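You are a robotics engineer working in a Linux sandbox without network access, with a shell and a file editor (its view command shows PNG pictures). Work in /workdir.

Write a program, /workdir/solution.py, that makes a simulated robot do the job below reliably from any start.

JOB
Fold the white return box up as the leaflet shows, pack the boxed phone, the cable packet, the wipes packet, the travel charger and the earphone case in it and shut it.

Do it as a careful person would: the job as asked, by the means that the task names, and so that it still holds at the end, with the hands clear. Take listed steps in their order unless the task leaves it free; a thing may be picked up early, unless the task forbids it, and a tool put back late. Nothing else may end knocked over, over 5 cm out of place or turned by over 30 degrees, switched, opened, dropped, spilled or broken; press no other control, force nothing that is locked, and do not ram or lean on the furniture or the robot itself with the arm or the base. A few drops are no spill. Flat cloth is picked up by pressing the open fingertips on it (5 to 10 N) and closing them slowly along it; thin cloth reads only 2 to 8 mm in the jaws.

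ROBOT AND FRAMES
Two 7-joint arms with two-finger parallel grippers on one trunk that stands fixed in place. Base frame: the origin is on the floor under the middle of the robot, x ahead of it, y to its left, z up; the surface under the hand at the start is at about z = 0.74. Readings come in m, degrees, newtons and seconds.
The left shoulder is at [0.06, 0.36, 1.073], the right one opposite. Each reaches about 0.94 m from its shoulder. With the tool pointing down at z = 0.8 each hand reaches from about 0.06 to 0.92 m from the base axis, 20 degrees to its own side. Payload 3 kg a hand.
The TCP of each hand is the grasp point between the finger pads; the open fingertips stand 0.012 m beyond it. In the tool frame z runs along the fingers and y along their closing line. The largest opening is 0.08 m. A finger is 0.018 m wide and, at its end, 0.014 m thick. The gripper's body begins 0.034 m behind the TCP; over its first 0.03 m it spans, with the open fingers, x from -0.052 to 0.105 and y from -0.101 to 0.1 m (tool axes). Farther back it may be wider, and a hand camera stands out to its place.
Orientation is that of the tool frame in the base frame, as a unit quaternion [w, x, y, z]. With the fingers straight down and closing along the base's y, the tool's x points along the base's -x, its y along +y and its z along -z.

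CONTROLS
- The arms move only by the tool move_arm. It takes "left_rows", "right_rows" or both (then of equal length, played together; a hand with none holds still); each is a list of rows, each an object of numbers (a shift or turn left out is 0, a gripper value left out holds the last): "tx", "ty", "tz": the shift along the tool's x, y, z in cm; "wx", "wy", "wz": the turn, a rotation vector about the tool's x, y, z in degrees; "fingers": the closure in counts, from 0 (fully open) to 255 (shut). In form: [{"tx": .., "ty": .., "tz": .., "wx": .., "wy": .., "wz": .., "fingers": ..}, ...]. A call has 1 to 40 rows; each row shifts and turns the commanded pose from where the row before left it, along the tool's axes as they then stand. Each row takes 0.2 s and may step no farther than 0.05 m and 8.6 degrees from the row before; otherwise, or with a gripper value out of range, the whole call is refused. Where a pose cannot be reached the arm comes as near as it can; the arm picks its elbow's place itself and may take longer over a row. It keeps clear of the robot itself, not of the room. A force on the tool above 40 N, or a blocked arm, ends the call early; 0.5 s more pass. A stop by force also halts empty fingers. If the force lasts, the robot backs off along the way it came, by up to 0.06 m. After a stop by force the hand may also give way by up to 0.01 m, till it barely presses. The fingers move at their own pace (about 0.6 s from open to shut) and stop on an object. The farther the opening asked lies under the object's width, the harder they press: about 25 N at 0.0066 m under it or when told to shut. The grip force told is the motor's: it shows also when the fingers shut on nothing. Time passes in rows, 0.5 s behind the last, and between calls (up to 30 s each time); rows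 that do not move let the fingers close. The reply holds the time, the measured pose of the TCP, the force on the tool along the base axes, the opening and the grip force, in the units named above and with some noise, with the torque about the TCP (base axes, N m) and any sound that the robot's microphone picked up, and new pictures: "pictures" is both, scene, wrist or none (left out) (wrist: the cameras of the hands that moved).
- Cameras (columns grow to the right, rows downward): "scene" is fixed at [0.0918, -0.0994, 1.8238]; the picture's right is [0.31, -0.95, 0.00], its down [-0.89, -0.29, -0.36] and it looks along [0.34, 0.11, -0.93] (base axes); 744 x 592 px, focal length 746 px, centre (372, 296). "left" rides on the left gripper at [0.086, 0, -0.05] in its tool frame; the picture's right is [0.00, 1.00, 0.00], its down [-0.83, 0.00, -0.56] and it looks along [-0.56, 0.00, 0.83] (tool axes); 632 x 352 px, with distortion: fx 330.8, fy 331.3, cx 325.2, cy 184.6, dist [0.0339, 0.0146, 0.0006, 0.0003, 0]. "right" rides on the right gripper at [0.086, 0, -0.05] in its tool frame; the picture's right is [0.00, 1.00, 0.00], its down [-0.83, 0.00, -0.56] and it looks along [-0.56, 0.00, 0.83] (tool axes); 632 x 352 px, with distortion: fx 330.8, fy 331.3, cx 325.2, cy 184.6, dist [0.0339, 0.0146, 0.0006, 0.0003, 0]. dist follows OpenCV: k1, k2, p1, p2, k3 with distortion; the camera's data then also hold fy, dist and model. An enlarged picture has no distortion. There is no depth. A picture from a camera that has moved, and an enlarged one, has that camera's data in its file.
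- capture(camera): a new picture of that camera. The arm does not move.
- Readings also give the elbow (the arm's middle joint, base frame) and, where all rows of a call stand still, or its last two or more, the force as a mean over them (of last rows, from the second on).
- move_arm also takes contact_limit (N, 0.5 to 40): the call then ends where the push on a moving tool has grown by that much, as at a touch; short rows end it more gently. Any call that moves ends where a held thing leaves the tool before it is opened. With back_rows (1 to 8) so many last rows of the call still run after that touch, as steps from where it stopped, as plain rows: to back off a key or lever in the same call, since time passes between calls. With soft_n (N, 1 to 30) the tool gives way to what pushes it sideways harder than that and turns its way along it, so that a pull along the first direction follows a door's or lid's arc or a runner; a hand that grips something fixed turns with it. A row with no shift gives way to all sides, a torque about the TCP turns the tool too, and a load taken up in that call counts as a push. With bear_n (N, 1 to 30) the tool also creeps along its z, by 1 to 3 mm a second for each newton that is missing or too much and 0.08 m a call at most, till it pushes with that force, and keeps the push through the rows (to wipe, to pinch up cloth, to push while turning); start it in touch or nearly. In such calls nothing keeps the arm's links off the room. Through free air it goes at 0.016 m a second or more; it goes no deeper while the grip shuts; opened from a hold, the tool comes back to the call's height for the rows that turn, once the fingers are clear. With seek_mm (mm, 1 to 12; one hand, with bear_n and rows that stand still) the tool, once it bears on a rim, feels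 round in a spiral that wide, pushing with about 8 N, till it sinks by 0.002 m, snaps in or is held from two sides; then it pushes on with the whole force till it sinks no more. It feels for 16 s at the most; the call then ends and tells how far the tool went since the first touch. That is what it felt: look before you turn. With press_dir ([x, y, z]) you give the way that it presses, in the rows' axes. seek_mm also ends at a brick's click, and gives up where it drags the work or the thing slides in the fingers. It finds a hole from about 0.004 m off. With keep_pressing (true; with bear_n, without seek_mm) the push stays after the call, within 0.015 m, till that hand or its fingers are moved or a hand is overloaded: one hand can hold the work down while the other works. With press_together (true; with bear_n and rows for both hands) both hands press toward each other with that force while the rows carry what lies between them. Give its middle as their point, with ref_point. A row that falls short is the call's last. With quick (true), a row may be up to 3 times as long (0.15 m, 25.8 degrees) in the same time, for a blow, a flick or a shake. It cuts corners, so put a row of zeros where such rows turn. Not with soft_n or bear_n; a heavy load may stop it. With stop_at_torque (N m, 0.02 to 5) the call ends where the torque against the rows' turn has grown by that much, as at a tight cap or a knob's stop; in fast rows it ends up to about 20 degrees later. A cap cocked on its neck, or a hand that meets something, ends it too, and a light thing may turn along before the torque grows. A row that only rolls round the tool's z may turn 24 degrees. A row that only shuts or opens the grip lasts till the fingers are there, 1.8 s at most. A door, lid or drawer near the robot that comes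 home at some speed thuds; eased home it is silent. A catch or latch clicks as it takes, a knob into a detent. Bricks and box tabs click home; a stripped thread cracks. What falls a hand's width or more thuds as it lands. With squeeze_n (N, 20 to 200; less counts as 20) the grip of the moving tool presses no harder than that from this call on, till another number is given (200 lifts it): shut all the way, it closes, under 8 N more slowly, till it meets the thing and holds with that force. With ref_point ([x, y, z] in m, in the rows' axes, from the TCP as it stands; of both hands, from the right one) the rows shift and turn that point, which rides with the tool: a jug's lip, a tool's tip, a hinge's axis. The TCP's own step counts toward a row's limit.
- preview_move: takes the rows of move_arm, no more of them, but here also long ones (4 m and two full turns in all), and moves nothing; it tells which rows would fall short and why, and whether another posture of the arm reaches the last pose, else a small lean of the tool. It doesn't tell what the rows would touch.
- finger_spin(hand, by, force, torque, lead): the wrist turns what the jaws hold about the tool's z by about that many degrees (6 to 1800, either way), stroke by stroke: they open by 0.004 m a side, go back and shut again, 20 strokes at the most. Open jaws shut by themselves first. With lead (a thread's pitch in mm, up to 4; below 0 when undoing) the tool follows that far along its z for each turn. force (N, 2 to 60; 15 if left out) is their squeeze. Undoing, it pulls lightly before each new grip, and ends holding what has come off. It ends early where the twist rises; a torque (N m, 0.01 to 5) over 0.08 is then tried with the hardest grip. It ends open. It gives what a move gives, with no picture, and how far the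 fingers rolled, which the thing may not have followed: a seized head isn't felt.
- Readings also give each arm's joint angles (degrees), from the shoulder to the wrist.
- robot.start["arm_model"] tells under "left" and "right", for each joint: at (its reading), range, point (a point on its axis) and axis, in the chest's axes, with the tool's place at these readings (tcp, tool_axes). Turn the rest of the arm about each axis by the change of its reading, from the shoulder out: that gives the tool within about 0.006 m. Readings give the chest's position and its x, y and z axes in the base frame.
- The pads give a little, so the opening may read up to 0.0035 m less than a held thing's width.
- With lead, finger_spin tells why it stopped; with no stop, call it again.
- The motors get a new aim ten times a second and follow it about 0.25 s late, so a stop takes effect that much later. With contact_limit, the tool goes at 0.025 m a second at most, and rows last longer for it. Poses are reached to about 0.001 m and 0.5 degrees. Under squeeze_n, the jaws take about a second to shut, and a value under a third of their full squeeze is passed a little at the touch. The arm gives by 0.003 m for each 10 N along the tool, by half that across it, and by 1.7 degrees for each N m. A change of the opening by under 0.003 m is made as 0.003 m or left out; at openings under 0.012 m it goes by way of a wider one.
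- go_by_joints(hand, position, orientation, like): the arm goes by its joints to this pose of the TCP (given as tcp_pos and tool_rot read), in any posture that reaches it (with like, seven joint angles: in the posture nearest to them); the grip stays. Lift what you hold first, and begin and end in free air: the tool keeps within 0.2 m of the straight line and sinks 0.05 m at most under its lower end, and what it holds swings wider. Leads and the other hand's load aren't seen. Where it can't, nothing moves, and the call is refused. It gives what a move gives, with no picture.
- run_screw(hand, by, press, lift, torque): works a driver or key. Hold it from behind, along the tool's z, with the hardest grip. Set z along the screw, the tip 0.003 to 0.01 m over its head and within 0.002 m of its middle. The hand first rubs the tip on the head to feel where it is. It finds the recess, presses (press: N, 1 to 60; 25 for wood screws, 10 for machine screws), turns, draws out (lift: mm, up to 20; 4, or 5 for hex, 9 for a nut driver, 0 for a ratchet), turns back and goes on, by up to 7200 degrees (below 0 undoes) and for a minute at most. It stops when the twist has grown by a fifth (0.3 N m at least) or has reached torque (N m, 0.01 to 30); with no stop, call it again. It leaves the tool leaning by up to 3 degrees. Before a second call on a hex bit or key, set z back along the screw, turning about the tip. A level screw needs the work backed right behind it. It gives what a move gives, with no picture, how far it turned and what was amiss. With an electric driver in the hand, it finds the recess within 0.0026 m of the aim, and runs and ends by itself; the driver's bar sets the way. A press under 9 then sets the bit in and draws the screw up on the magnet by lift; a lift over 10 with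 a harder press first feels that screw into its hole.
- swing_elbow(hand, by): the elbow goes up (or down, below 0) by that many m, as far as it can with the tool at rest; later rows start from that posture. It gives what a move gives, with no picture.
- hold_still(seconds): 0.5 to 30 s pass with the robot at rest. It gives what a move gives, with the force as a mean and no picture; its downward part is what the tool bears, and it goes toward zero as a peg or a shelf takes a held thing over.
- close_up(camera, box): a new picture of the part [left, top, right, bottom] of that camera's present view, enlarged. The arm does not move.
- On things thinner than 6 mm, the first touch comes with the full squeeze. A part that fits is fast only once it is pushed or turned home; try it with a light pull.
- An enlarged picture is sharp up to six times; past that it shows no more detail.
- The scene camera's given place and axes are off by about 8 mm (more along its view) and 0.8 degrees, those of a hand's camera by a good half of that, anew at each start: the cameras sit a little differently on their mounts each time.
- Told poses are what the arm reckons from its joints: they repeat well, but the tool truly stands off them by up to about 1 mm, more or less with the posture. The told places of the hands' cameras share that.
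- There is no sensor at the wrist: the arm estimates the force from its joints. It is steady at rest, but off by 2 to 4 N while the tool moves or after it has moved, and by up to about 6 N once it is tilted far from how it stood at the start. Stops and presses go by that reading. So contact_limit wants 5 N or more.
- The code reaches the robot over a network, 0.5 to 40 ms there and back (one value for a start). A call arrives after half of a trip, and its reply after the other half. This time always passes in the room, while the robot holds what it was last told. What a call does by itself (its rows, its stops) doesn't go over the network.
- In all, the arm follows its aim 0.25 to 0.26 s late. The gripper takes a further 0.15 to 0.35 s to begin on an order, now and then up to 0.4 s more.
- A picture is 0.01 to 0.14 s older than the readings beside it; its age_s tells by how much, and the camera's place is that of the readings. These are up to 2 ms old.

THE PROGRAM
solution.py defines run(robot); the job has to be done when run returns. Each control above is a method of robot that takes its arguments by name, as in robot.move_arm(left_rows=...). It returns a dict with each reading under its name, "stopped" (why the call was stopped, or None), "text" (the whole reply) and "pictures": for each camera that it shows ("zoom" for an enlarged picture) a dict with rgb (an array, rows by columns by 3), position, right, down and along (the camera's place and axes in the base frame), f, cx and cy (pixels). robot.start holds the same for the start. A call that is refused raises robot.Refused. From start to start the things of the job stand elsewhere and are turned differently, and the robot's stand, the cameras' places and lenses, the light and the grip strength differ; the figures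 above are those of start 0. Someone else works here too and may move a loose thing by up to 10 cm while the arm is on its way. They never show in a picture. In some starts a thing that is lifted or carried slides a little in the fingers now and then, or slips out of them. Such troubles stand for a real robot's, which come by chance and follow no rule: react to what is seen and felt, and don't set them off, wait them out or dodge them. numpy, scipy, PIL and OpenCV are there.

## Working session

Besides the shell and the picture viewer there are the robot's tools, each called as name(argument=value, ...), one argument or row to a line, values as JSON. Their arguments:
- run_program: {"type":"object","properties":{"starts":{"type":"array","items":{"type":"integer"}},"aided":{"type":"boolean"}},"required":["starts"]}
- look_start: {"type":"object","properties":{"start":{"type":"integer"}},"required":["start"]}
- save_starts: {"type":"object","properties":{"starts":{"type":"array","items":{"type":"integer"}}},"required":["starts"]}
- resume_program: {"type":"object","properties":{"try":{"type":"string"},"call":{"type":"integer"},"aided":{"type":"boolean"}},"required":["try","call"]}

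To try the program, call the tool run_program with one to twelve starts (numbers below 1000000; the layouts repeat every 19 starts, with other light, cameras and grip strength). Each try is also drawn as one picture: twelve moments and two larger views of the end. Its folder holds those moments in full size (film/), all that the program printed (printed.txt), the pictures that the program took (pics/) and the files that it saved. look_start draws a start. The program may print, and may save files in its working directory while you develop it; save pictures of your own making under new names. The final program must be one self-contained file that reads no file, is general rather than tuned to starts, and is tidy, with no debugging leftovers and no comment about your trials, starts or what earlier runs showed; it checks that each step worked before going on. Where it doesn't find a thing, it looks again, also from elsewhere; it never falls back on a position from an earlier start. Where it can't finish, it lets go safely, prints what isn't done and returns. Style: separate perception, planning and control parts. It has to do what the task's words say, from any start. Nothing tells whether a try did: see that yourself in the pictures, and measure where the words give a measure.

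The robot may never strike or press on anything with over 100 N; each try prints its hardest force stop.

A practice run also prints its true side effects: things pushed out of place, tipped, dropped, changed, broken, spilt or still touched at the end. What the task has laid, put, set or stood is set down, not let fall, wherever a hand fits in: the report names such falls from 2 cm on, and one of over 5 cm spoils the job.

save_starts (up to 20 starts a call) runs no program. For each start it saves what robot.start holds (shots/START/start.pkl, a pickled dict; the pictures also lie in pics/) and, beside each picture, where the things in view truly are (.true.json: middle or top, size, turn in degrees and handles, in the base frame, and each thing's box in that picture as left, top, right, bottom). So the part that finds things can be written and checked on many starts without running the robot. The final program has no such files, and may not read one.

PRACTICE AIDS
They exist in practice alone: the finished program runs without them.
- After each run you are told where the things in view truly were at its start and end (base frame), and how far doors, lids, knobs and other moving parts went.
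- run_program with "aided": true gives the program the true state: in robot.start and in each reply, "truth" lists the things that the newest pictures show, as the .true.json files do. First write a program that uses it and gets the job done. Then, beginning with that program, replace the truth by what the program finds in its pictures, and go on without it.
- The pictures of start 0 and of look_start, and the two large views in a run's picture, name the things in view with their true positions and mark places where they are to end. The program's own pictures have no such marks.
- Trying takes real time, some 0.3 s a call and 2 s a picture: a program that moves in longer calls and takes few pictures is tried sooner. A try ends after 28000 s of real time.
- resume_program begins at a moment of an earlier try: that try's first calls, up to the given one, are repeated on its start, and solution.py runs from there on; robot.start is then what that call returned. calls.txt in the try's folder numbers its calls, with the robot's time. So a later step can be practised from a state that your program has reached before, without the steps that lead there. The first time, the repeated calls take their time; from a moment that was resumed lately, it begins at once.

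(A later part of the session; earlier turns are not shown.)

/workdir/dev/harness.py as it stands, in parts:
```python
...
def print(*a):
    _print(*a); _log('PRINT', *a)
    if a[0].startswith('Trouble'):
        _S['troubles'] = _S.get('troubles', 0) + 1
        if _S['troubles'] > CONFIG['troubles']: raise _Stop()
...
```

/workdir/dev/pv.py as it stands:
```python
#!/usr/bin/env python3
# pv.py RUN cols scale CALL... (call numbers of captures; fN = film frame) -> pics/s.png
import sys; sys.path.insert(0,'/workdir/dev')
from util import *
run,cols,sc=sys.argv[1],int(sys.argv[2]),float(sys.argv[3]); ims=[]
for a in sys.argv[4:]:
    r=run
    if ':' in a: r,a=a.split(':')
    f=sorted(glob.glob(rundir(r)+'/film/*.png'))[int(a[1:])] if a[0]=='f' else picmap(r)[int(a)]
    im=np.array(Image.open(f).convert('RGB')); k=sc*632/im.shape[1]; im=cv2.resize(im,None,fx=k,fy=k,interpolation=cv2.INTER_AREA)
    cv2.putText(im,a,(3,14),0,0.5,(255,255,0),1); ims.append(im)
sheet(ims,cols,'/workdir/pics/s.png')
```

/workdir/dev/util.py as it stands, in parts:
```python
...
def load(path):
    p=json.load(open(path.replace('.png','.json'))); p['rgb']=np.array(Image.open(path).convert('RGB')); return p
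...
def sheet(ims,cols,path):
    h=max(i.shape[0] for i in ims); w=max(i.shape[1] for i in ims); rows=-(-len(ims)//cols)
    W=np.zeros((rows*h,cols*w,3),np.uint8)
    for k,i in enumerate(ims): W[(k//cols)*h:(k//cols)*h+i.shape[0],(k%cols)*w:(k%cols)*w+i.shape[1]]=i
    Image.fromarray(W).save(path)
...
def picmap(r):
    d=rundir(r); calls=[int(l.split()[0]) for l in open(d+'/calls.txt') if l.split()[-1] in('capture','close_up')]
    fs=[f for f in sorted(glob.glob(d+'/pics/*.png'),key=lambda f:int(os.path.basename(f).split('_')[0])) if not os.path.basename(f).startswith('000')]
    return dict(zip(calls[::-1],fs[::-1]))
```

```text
truly, at the start (base frame, m): white return box middle [0.55, -0.051, 0.741], turned 170.0 degrees; boxed phone middle [0.409, 0.349, 0.748], turned 2.0 degrees; white return box inside top [0.549, -0.053, 0.743], turned 170.0 degrees; cable packet middle [0.583, 0.285, 0.75], turned -122.0 degrees; wipes packet middle [0.39, -0.412, 0.749], turned -21.0 degrees; travel charger middle [0.553, -0.462, 0.751], turned -19.0 degrees; earphone case middle [0.377, -0.539, 0.751], turned 52.0 degrees; white return box right front ear middle [0.442, 0.077, 0.741], turned to -0.0 degrees (shut 90.0, open 0.0); white return box front wall middle [0.569, 0.055, 0.741], turned to -0.0 degrees (shut 90.0, open 0.0); white return box wall top middle [0.574, 0.085, 0.741], turned to -0.0 degrees (shut 90.0, open 0.0); white return box inner wall middle [0.579, 0.114, 0.741], turned to -0.0 degrees (shut 90.0, open 0.0); white return box right side middle [0.424, -0.029, 0.741], turned to 0.0 degrees (shut 90.0, open 0.0); white return box lid flap middle [0.496, -0.356, 0.741], turned to 0.0 degrees (shut 90.0, open 0.0); white return box left lid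 wing middle [0.628, -0.283, 0.741], turned to 0.0 degrees (shut 90.0, open 0.0); white return box lid middle [0.513, -0.259, 0.741], turned to 0.0 degrees (shut 90.0, open 0.0); white return box left front ear middle [0.695, 0.032, 0.741], turned to -0.0 degrees (shut 90.0, open 0.0)
truly, at the end (base frame, m): white return box inside top [0.49, 0.037, 0.743], turned -180.0 degrees; white return box wall top middle [0.49, 0.117, 0.795], turned to 86.1 degrees (shut 90.0, open 0.0); white return box front wall middle [0.49, 0.121, 0.768], turned to 89.5 degrees (shut 90.0, open 0.0); white return box inner wall middle [0.49, 0.114, 0.769], turned to 93.1 degrees (shut 90.0, open 0.0); white return box lid flap middle [0.49, 0.109, 0.766], turned to 85.1 degrees (shut 90.0, open 0.0)
truly, parts that move: white return box right front ear turns from 90 (shut) to 0 (open) degrees: -0 at the start, -16.4 to 155.1 on the way, 89.6 at the end; white return box front wall turns from 90 (shut) to 0 (open) degrees: -0 at the start, -0 to 91.1 on the way, 89.5 at the end; white return box wall top turns from 90 (shut) to 0 (open) degrees: -0 at the start, -0.7 to 86.5 on the way, 86.1 at the end; white return box inner wall turns from 90 (shut) to 0 (open) degrees: -0 at the start, -0 to 124.2 on the way, 93.1 at the end; white return box right side turns from 90 (shut) to 0 (open) degrees: 0 at the start, 0 to 151.6 on the way, 89.7 at the end; white return box lid flap turns from 90 (shut) to 0 (open) degrees: 0 at the start, 0 to 106.8 on the way, 85.1 at the end; white return box left lid wing turns from 90 (shut) to 0 (open) degrees: 0 at the start, 0 to 153 on the way, 89.6 at the end; white return box lid turns from 90 (shut) to 0 (open) degrees: 0 at the start, -0.1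 to 94.7 on the way, 94.7 at the end
Trouble folding the side: the left hand stopped: stopped in row 9 (right hand): the force on the tool passed its limit at 40 N (the readings are from after the stop); the commanded pose is now the measured one.
The box is folded, packed and shut.

start 244: the program ran to its end; ended at 1031 s after 674 calls; force stops 1, the hardest at 40 N; side effects: none; picture: runs/079_start244/film.png
truly, at the start (base frame, m): white return box middle [0.658, -0.026, 0.741], turned 167.0 degrees; boxed phone middle [0.445, 0.119, 0.748], turned 94.0 degrees; white return box inside top [0.657, -0.027, 0.743], turned 167.0 degrees; cable packet middle [0.62, 0.255, 0.75], turned 154.0 degrees; wipes packet middle [0.641, -0.467, 0.749], turned -170.0 degrees; travel charger middle [0.514, -0.437, 0.751], turned 24.0 degrees; earphone case middle [0.461, -0.335, 0.751], turned 76.0 degrees; white return box right side middle [0.533, 0.002, 0.741], turned to 0.0 degrees (shut 90.0, open 0.0); white return box right front ear middle [0.556, 0.107, 0.741], turned to -0.0 degrees (shut 90.0, open 0.0); white return box right back ear middle [0.509, -0.103, 0.741], turned to 0.0 degrees (shut 90.0, open 0.0); white return box front wall middle [0.681, 0.08, 0.741], turned to -0.0 degrees (shut 90.0, open 0.0); white return box lid flap middle [0.59, -0.328, 0.741], turned to 0.0 degrees (shut 90.0, open 0.0); white return box wall top middle [0.688, 0.109, 0.741], turned to -0.0 degrees (shut 90.0, open 0.0); white return box inner wall middle [0.694, 0.138, 0.741], turned to -0.0 degrees (shut 90.0, open 0.0); white return box back wall middle [0.634, -0.131, 0.741], turned to -0.0 degrees (shut 90.0, open 0.0); white return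 box lid middle [0.611, -0.232, 0.741], turned to 0.0 degrees (shut 90.0, open 0.0)
truly, at the end (base frame, m): white return box wall top middle [0.579, 0.118, 0.795], turned to 86.5 degrees (shut 90.0, open 0.0)
truly, parts that move: white return box right side turns from 90 (shut) to 0 (open) degrees: 0 at the start, 0 to 152.9 on the way, 89.7 at the end; white return box right front ear turns from 90 (shut) to 0 (open) degrees: -0 at the start, -19 to 152.6 on the way, 89.6 at the end; white return box right back ear turns from 90 (shut) to 0 (open) degrees: 0 at the start, -45.8 to 153.8 on the way, 89.5 at the end; white return box front wall turns from 90 (shut) to 0 (open) degrees: -0 at the start, -0 to 90.7 on the way, 89.5 at the end; white return box lid flap turns from 90 (shut) to 0 (open) degrees: 0 at the start, -0.1 to 105 on the way, 85.4 at the end; white return box wall top turns from 90 (shut) to 0 (open) degrees: -0 at the start, -0 to 87.3 on the way, 86.5 at the end; white return box inner wall turns from 90 (shut) to 0 (open) degrees: -0 at the start, -0 to 121.3 on the way, 92.7 at the end; white return box back wall turns from 90 (shut) to 0 (open) degrees: -0 at the start, -1.4 to 90.5 on the way, 87.7 at the end
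Trouble folding the side: the left hand stopped: stopped in row 7 (right hand): the force on the tool passed its limit at 40 N (the readings are from after the stop); the commanded pose is now the measured one.
Trouble packing the wipes packet: the right hand stopped: stopped in row 20 (right hand): the held thing left the tool; the commanded pose is now the measured one.
Trouble packing the cable packet: the left hand stopped: stopped in row 5 (left hand): the held thing left the tool; the commanded pose is now the measured one.
Trouble packing the cable packet: the left hand stopped: stopped in row 9 (left hand): the held thing left the tool; the commanded pose is now the measured one.
The box is folded, packed and shut.

start 245: the program ran to its end; ended at 923 s after 591 calls; force stops 0; side effects: none; picture: runs/079_start245/film.png
truly, at the start (base frame, m): white return box middle [0.542, 0.0, 0.741], turned -176.0 degrees; boxed phone middle [0.682, 0.251, 0.748], turned 8.0 degrees; white return box inside top [0.542, -0.002, 0.743], turned -176.0 degrees; cable packet middle [0.617, 0.43, 0.75], turned 65.0 degrees; wipes packet middle [0.829, -0.428, 0.749], turned 16.0 degrees; travel charger middle [0.55, -0.402, 0.751], turned 107.0 degrees; earphone case middle [0.468, -0.418, 0.751], turned -103.0 degrees; white return box right lid wing middle [0.439, -0.222, 0.741], turned to 0.0 degrees (shut 90.0, open 0.0); white return box lid flap middle [0.562, -0.309, 0.741], turned to 0.0 degrees (shut 90.0, open 0.0); white return box lid middle [0.556, -0.211, 0.741], turned to 0.0 degrees (shut 90.0, open 0.0); white return box right back ear middle [0.421, -0.116, 0.741], turned to 0.0 degrees (shut 90.0, open 0.0); white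 return box back wall middle [0.549, -0.108, 0.741], turned to -0.0 degrees (shut 90.0, open 0.0); white return box left front ear middle [0.662, 0.116, 0.741], turned to -0.0 degrees (shut 90.0, open 0.0); white return box inner wall middle [0.53, 0.167, 0.741], turned to -0.0 degrees (shut 90.0, open 0.0); white return box wall top middle [0.532, 0.138, 0.741], turned to -0.0 degrees (shut 90.0, open 0.0); white return box left lid wing middle [0.673, -0.206, 0.741], turned to 0.0 degrees (shut 90.0, open 0.0)
truly, at the end (base frame, m): white return box wall top middle [0.556, 0.115, 0.795], turned to 86.2 degrees (shut 90.0, open 0.0); white return box front wall middle [0.556, 0.119, 0.768], turned to 89.5 degrees (shut 90.0, open 0.0)
truly, parts that move: white return box right lid wing turns from 90 (shut) to 0 (open) degrees: 0 at the start, 0 to 155.8 on the way, 91.7 at the end; white return box lid flap turns from 90 (shut) to 0 (open) degrees: 0 at the start, 0 to 103.3 on the way, 86.5 at the end; white return box lid turns from 90 (shut) to 0 (open) degrees: 0 at the start, -0.1 to 93.4 on the way, 93.4 at the end; white return box right back ear turns from 90 (shut) to 0 (open) degrees: 0 at the start, -40.4 to 153.8 on the way, 89.5 at the end; white return box back wall turns from 90 (shut) to 0 (open) degrees: -0 at the start, -1.5 to 90.5 on the way, 89 at the end; white return box left front ear turns from 90 (shut) to 0 (open) degrees: -0 at the start, -27.8 to 156.2 on the way, 89.6 at the end; white return box inner wall turns from 90 (shut) to 0 (open) degrees: -0 at the start, -0 to 125.3 on the way, 93 at the end; white return box wall top turns from 90 (shut) to 0 (open) degrees: -0 at the start, -0.8 to 86.6 on the way, 86.2 at the end
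The box is folded, packed and shut.
```

```bash
cd /workdir; cut -c1-150 runs/079_start237/printed.txt | uniq -c | head -30; python3 - <<'EOF'
import sys; sys.path.insert(0,'/workdir/dev')
from util import *
m=picmap('079_start237'); print([(k,os.path.basename(v)[4:5]) for k,v in sorted(m.items()) if 120<k<330])
EOF
sed -n '/^17[0-9] /,/^260 /p' runs/079_start237/calls.txt | awk '{printf "%s %s %s; ", $1,$2,substr($4,1,4)}'
```

```text
      1 Trouble making room: the left hand stopped: stopped in row 1 (left hand): the force on the tool changed by as much as was asked; the commanded pose no
      3 Trouble folding the inner: the left hand stopped: stopped in row 4 (left hand): the force on the tool passed its limit at 40 N (the readings are from 
      1 Trouble folding the front: no success in folding the inner.
      1 Trouble folding the inner: the left hand stopped: stopped in row 2 (left hand): the force on the tool passed its limit at 40 N (the readings are from 
      4 Trouble folding the inner: the left hand stopped: stopped in row 4 (left hand): the force on the tool passed its limit at 41 N (the readings are from 
      1 Trouble folding the inner: the left hand stopped: stopped in row 2 (left hand): the force on the tool passed its limit at 40 N (the readings are from 
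      1 Trouble folding the inner: the left hand stopped: stopped in row 4 (left hand): the force on the tool passed its limit at 40 N (the readings are from 
      1 Trouble folding the front: no success in folding the inner.
      2 Trouble folding the inner: the left hand stopped: stopped in row 4 (left hand): the force on the tool passed its limit at 40 N (the readings are from 
      1 Trouble folding the inner: the left hand stopped: stopped in row 2 (left hand): the force on the tool passed its limit at 40 N (the readings are from 
      2 Trouble folding the inner: the left hand stopped: stopped in row 4 (left hand): the force on the tool passed its limit at 41 N (the readings are from 
      1 Trouble folding the inner: the left hand stopped: stopped in row 4 (left hand): the force on the tool passed its limit at 42 N (the readings are from 
      1 Trouble folding the front: no success in folding the inner.
      5 Trouble folding the inner: the left hand stopped: stopped in row 4 (left hand): the force on the tool passed its limit at 41 N (the readings are from 
      1 Trouble folding the inner: the left hand stopped: stopped in row 4 (left hand): the force on the tool passed its limit at 40 N (the readings are from 
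      1 Trouble folding the inner: the left hand stopped: stopped in row 4 (left hand): the force on the tool passed its limit at 41 N (the readings are from 
      1 Trouble folding the front: no success in folding the inner.
      1 Trouble folding the inner: the left hand stopped: stopped in row 4 (left hand): the force on the tool passed its limit at 42 N (the readings are from 
      1 Trouble folding the inner: the left hand stopped: stopped in row 4 (left hand): the force on the tool passed its limit at 41 N (the readings are from 
      3 Trouble folding the inner: the left hand stopped: stopped in row 4 (left hand): the force on the tool passed its limit at 42 N (the readings are from 
      2 Trouble folding the inner: the left hand stopped: stopped in row 4 (left hand): the force on the tool passed its limit at 41 N (the readings are from 
      1 Trouble folding the inner: the left hand stopped: stopped in row 2 (left hand): the force on the tool passed its limit at 40 N (the readings are from 
      1 Trouble folding the front: no success in folding the inner.
      1 Trouble folding the inner: the left hand stopped: stopped in row 4 (left hand): the force on the tool passed its limit at 40 N (the readings are from 
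      1 Trouble folding the inner: the left hand stopped: stopped in row 4 (left hand): the force on the tool passed its limit at 41 N (the readings are from 
      1 Trouble folding the inner: the left hand stopped: stopped in row 2 (left hand): the force on the tool passed its limit at 40 N (the readings are from 
      1 Trouble folding the inner: the left hand stopped: stopped in row 4 (left hand): the force on the tool passed its limit at 40 N (the readings are from 
      3 Trouble folding the inner: the left hand stopped: stopped in row 4 (left hand): the force on the tool passed its limit at 41 N (the readings are from 
      1 Trouble folding the front: no success in folding the inner.
      1 Trouble folding the inner: the left hand stopped: stopped in row 4 (left hand): the force on the tool passed its limit at 40 N (the readings are from 
[(125, 'l'), (134, 'l'), (143, 'l'), (147, 'r'), (148, 'l'), (150, 'l'), (156, 'l'), (164, 'l'), (172, 'l'), (184, 'l'), (196, 'l'), (199, 'r'), (200, 'l'), (202, 'l'), (208, 'l'), (222, 'l'), (236, 'l'), (248, 'r'), (249, 'l'), (251, 'l'), (257, 'l'), (271, 'l'), (283, 'r'), (284, 'l'), (286, 'l'), (292, 'l'), (306, 'l'), (318, 'r'), (319, 'l'), (321, 'l'), (327, 'l')]
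170 248.0 move; 171 249.4 go_b; 172 249.4 capt; 173 252.0 move; 174 253.7 go_b; 175 254.8 move; 176 259.0 move; 177 260.9 move; 178 267.4 hold; 179 268.5 move; 180 270.3 move; 181 271.3 move; 182 272.4 move; 183 273.9 go_b; 184 274.0 capt; 185 276.6 move; 186 278.6 go_b; 187 279.9 move; 188 284.0 move; 189 285.5 move; 190 292.0 hold; 191 293.1 move; 192 294.9 move; 193 295.8 move; 194 297.1 move; 195 298.5 go_b; 196 298.5 capt; 197 300.1 move; 198 301.3 go_b; 199 301.3 capt; 200 301.3 capt; 201 303.3 go_b; 202 303.3 capt; 203 304.6 move; 204 306.6 move; 205 307.3 move; 206 308.3 move; 207 309.2 move; 208 309.2 capt; 209 311.2 go_b; 210 312.9 go_b; 211 314.0 move; 212 315.4 move; 213 321.0 move; 214 322.1 move; 215 323.3 move; 216 324.4 move; 217 325.5 move; 218 331.4 move; 219 332.4 move; 220 334.2 go_b; 221 336.0 go_b; 222 336.0 capt; 223 338.3 go_b; 224 340.1 go_b; 225 341.2 move; 226 342.5 move; 227 348.2 move; 228 349.3 move; 229 350.4 move; 230 351.5 move; 231 352.6 move; 232 358.6 move; 233 359.5 move; 234 361.4 go_b; 235 363.1 go_b; 236 363.1 capt; 237 365.2 go_b; 238 367.0 go_b; 239 368.1 move; 240 369.7 move; 241 370.4 move; 242 371.5 move; 243 372.2 move; 244 373.5 move; 245 375.3 go_b; 246 377.3 go_b; 247 379.8 go_b; 248 379.8 capt; 249 379.8 capt; 250 382.1 go_b; 251 382.1 capt; 252 383.4 move; 253 385.4 move; 254 386.1 move; 255 387.0 move; 256 388.2 move; 257 388.2 capt; 258 390.2 go_b; 259 391.9 go_b; 260 393.2 move; 
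```

View /workdir/runs/079_start237/film.png

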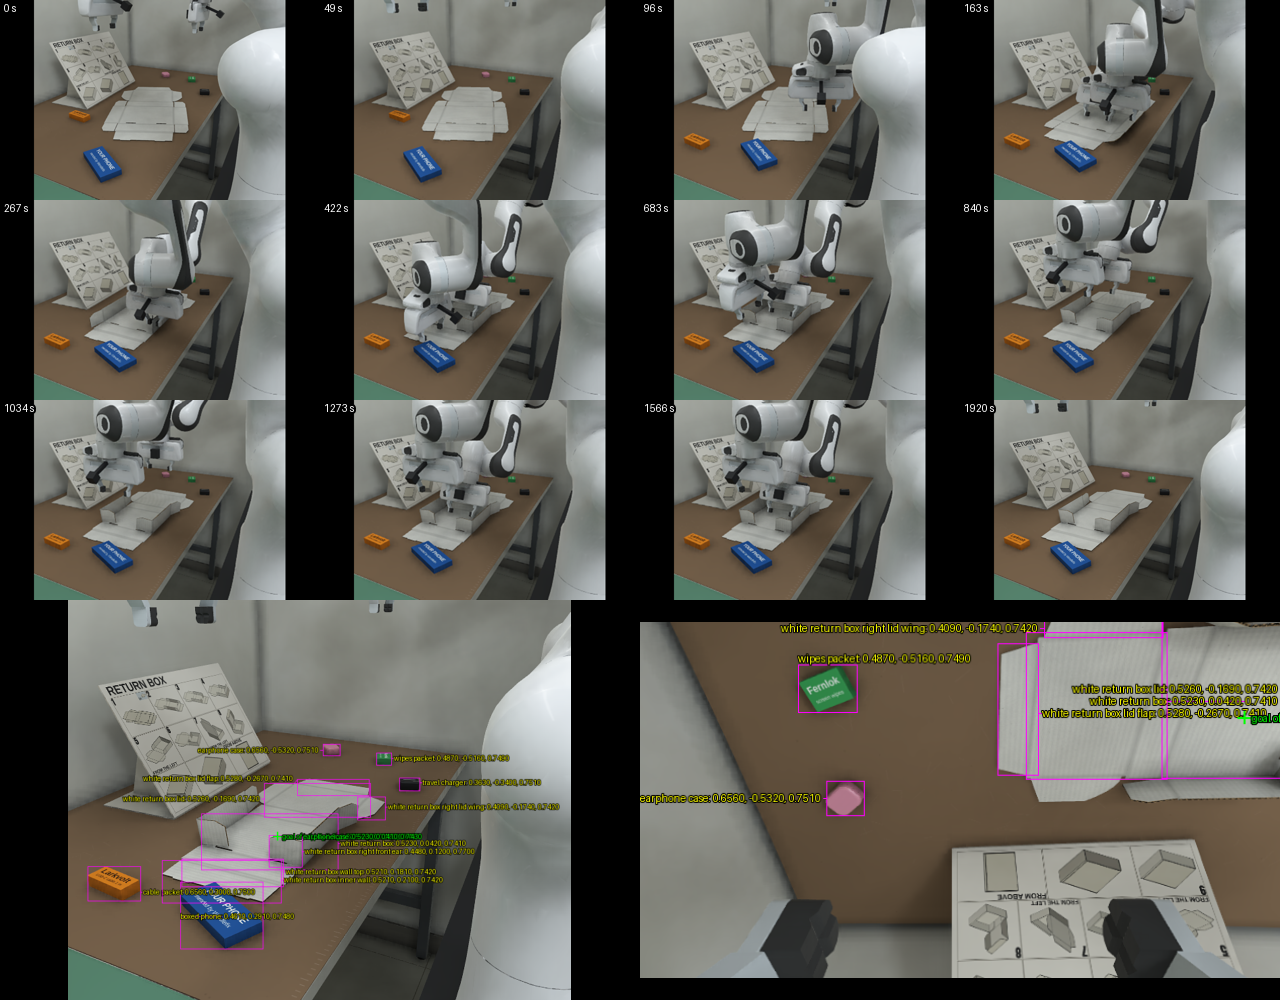

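```bash
cd /workdir; sed -n '/^3[0-9] /,/^125 /p' runs/079_start237/calls.txt | awk '{printf "%s %s %s; ", $1,$2,substr($4,1,4)}'; python3 dev/pv.py 079_start237 3 0.75 $(python3 - <<'EOF'
import sys; sys.path.insert(0,'/workdir/dev')
from util import *
m=picmap('079_start237'); print(*[k for k in sorted(m) if k>36 and k<260 and 'left' in m[k]][:18])
EOF
)
```

```text
30 36.2 capt; 31 38.0 go_b; 32 39.8 go_b; 33 39.8 capt; 34 41.7 go_b; 35 43.6 go_b; 36 45.4 go_b; 37 47.2 go_b; 38 47.2 capt; 39 49.4 capt; 40 49.5 capt; 41 51.0 go_b; 42 52.2 go_b; 43 52.2 capt; 44 52.3 capt; 45 55.2 go_b; 46 56.4 move; 47 58.2 go_b; 48 60.0 go_b; 49 61.8 go_b; 50 63.6 go_b; 51 64.3 move; 52 64.3 capt; 53 65.7 move; 54 67.0 move; 55 68.6 move; 56 69.6 hold; 57 72.0 move; 58 72.8 move; 59 74.0 move; 60 75.3 move; 61 77.2 move; 62 77.2 capt; 63 79.7 go_b; 64 81.3 go_b; 65 82.9 go_b; 66 84.5 go_b; 67 85.2 move; 68 85.2 capt; 69 86.5 move; 70 88.0 move; 71 88.7 move; 72 89.8 move; 73 90.5 move; 74 92.3 go_b; 75 93.7 go_b; 76 95.1 go_b; 77 96.5 go_b; 78 98.2 go_b; 79 100.6 go_b; 80 100.6 capt; 81 100.7 capt; 82 102.4 move; 83 103.7 move; 84 105.0 move; 85 106.5 move; 86 110.7 move; 87 111.4 move; 88 112.5 move; 89 113.4 move; 90 114.9 move; 91 116.2 go_b; 92 117.6 move; 93 119.1 go_b; 94 120.8 go_b; 95 120.8 capt; 96 120.8 capt; 97 121.0 capt; 98 121.1 capt; 99 122.7 go_b; 100 124.2 go_b; 101 124.2 capt; 102 125.2 move; 103 127.2 move; 104 128.0 move; 105 128.9 move; 106 130.0 move; 107 130.0 capt; 108 132.8 go_b; 109 133.7 move; 110 135.0 move; 111 137.9 move; 112 139.1 move; 113 145.2 move; 114 146.1 move; 115 147.8 go_b; 116 147.8 capt; 117 150.0 go_b; 118 150.9 move; 119 152.2 move; 120 155.1 move; 121 156.2 move; 122 162.3 move; 123 163.3 move; 124 164.9 go_b; 125 164.9 capt; 
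```

View /workdir/pics/s.png

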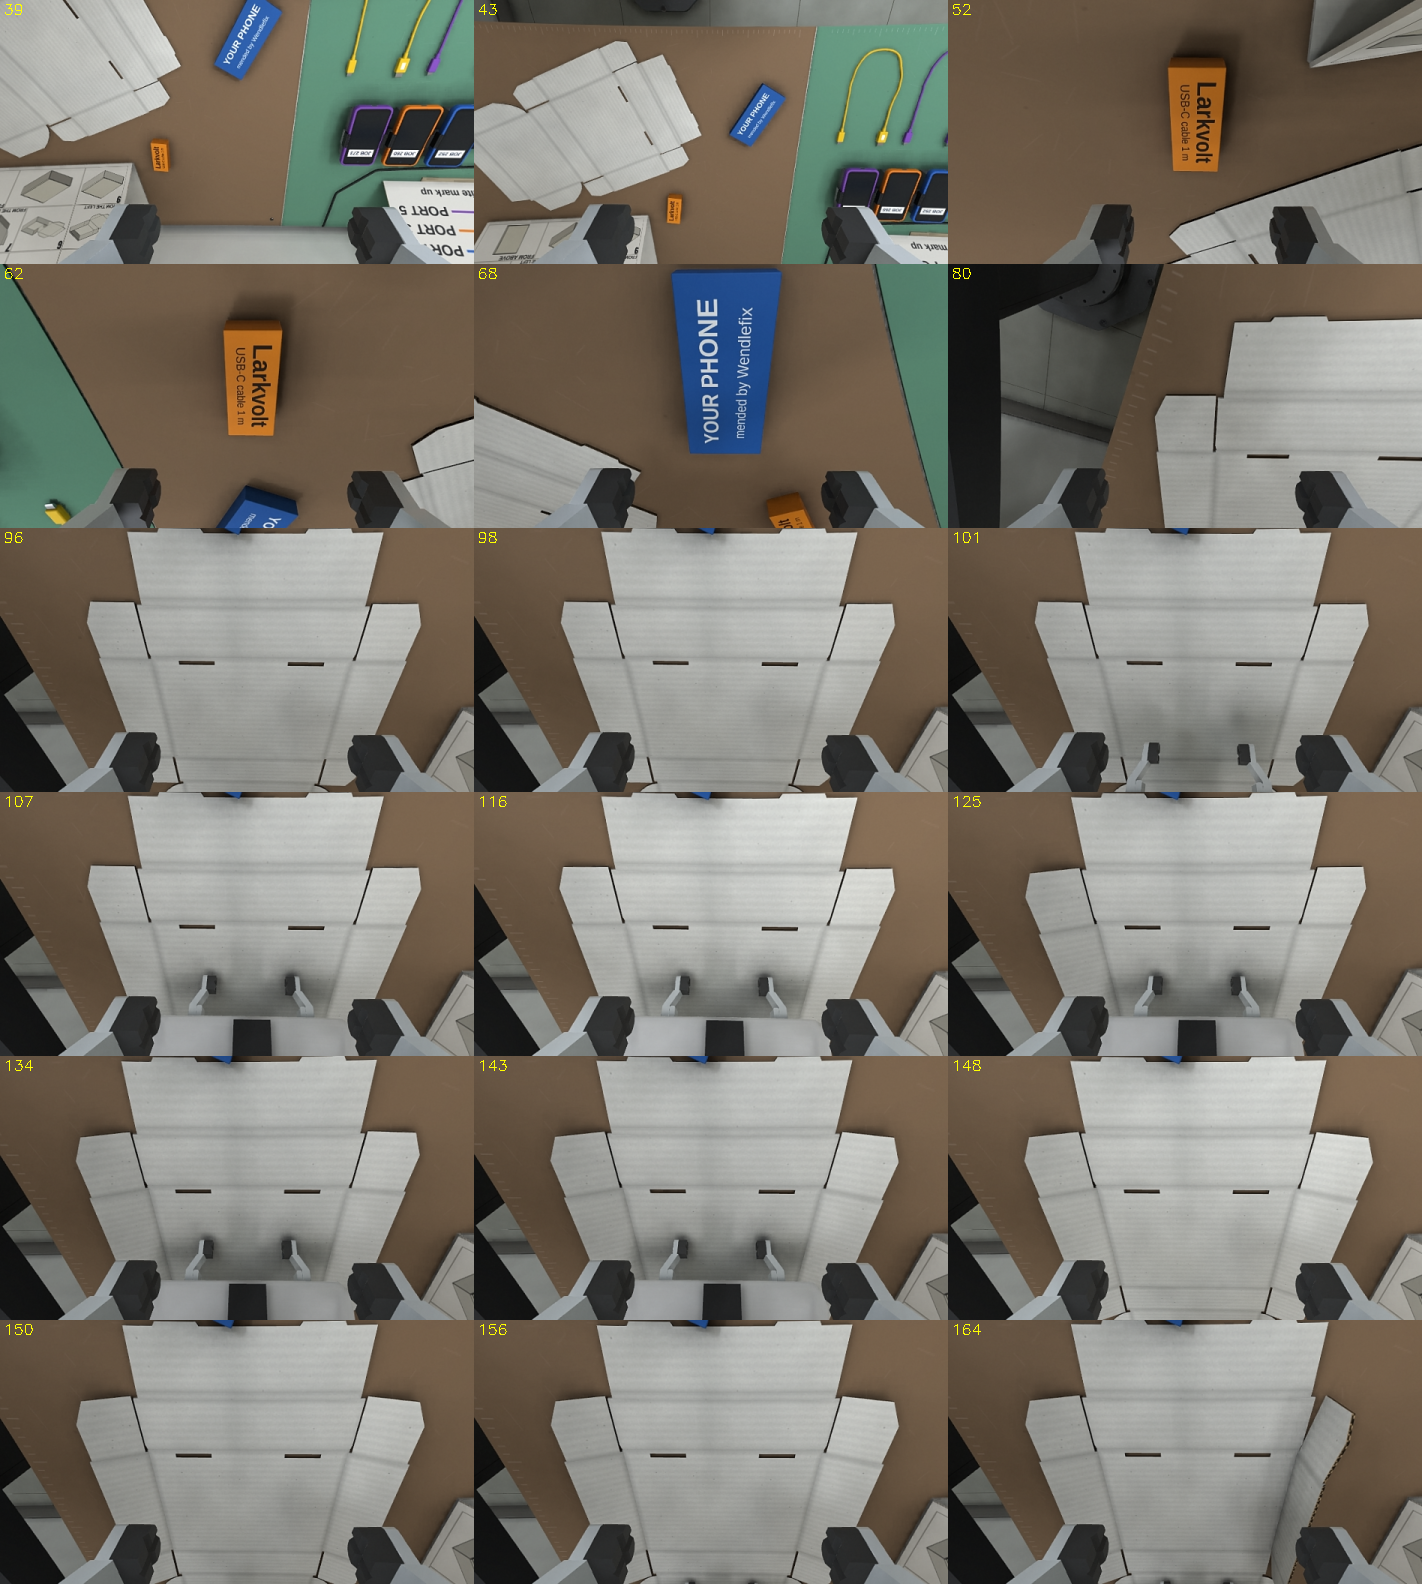

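```bash
cd /workdir; sed -n '/^44[0-9] /,/^540 /p' runs/079_start204/calls.txt | awk '{printf "%s %s %s; ", $1,$2,substr($4,1,4)}'; python3 dev/pv.py 079_start204 3 0.75 $(python3 - <<'EOF'
import sys; sys.path.insert(0,'/workdir/dev')
from util import *
m=picmap('079_start204'); print(*[k for k in sorted(m) if k>455][:21])
EOF
)
```

```text
440 663.6 go_b; 441 663.7 capt; 442 665.1 move; 443 666.9 go_b; 444 668.7 go_b; 445 670.4 move; 446 672.1 go_b; 447 677.4 go_b; 448 679.1 go_b; 449 680.1 move; 450 681.7 go_b; 451 682.5 move; 452 682.5 capt; 453 684.4 move; 454 685.8 move; 455 687.5 move; 456 688.5 hold; 457 693.6 move; 458 693.7 capt; 459 693.7 capt; 460 697.5 move; 461 700.8 move; 462 702.0 move; 463 703.7 move; 464 703.7 capt; 465 705.0 move; 466 706.0 go_b; 467 707.5 go_b; 468 709.7 go_b; 469 711.8 go_b; 470 712.5 move; 471 712.5 capt; 472 713.7 move; 473 715.1 move; 474 716.7 move; 475 717.8 hold; 476 725.3 move; 477 725.3 capt; 478 725.4 capt; 479 728.9 move; 480 732.3 move; 481 733.6 move; 482 735.5 move; 483 735.5 capt; 484 738.5 move; 485 740.5 go_b; 486 742.2 go_b; 487 743.8 go_b; 488 745.2 go_b; 489 745.9 move; 490 746.0 capt; 491 747.2 move; 492 748.6 move; 493 750.3 move; 494 751.3 hold; 495 753.1 move; 496 754.2 move; 497 754.2 capt; 498 755.4 move; 499 756.1 move; 500 757.2 move; 501 759.7 move; 502 760.8 go_b; 503 761.5 move; 504 761.5 capt; 505 763.1 move; 506 764.5 move; 507 766.1 move; 508 767.1 hold; 509 771.6 move; 510 771.7 capt; 511 771.7 capt; 512 773.9 move; 513 778.0 move; 514 779.4 move; 515 781.1 move; 516 781.1 capt; 517 782.7 move; 518 784.6 go_b; 519 785.8 move; 520 787.5 go_b; 521 789.1 go_b; 522 790.9 go_b; 523 791.7 move; 524 791.7 capt; 525 792.9 move; 526 794.3 move; 527 795.6 move; 528 796.6 hold; 529 800.6 move; 530 800.6 capt;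 531 800.7 capt; 532 806.2 move; 533 807.3 move; 534 811.5 move; 535 812.3 move; 536 813.8 move; 537 814.9 move; 538 816.1 move; 539 817.2 move; 540 817.9 move; 
```

View /workdir/pics/s.png

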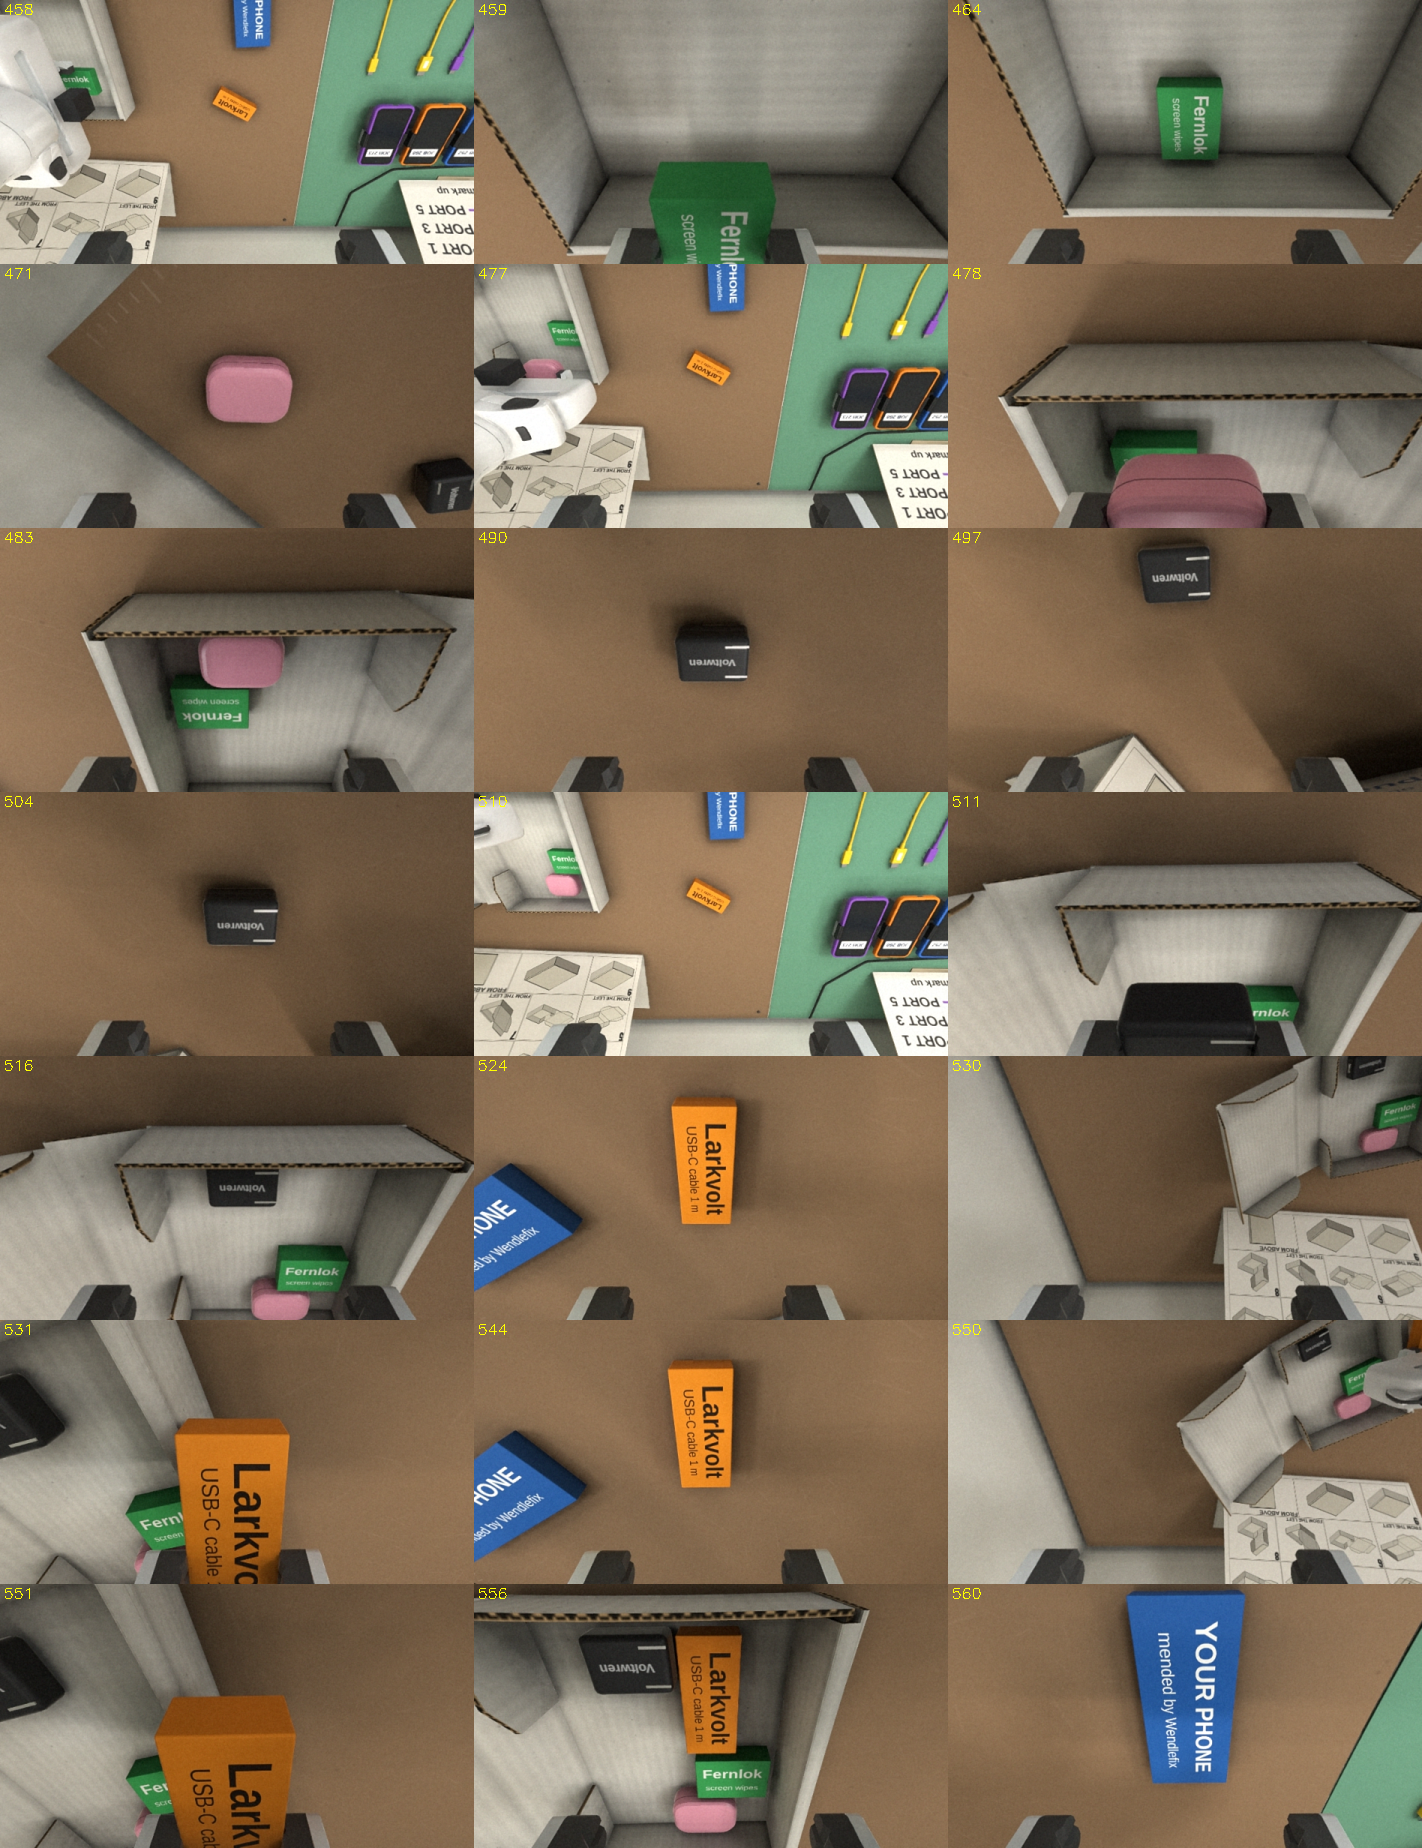

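```bash
cd /workdir; python3 - <<'EOF'
import sys,json; sys.path.insert(0,'/workdir/dev')
from util import *
ims=[]
def add(f,lab):
    im=np.array(Image.open(f).convert('RGB')); im=cv2.resize(im,None,fx=.75,fy=.75,interpolation=cv2.INTER_AREA)
    j=json.load(open(f[:-4]+'.json')); print(lab,[round(v,3) for v in j['position']])
    cv2.putText(im,lab,(3,14),0,0.5,(255,255,0),1); ims.append(im)
m=picmap('079_start204')
for k in (531,551,556): add(m[k],'204 %d'%k)
for r in ['075_start204','079_start242','079_start231','079_start235','079_start245','079_start236','079_start239','079_start240','079_start244']:
    m=picmap(r)
    for k in sorted(m):
        if 'left' not in m[k]: continue
        a=np.array(Image.open(m[k]).convert('RGB')).astype(int)[300:345,290:350].mean((0,1))
        if a[0]>1.5*a[1]*0.95 and a[2]<0.3*a[0] and k>400: add(m[k],r[-3:]+' %d'%k); break
sheet(ims,3,'/workdir/pics/s.png')
EOF
ls runs/079_start204/film
```

```text
204 531 [0.369, 0.06, 0.88]
204 551 [0.362, -0.032, 0.877]
204 556 [0.38, -0.121, 0.898]
204 473 [0.371, 0.059, 0.878]
242 548 [0.365, 0.056, 0.877]
231 552 [0.453, 0.06, 0.877]
235 528 [0.458, 0.054, 0.878]
245 515 [0.43, 0.06, 0.877]
236 512 [0.581, 0.055, 0.878]
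239 515 [0.491, 0.061, 0.878]
240 635 [0.404, 0.063, 0.898]
244 599 [0.454, 0.061, 0.898]
00_0s.png
01_36s.png
02_73s.png
03_109s.png
04_152s.png
05_215s.png
06_336s.png
07_470s.png
08_616s.png
09_725s.png
10_852s.png
11_960s.png
```

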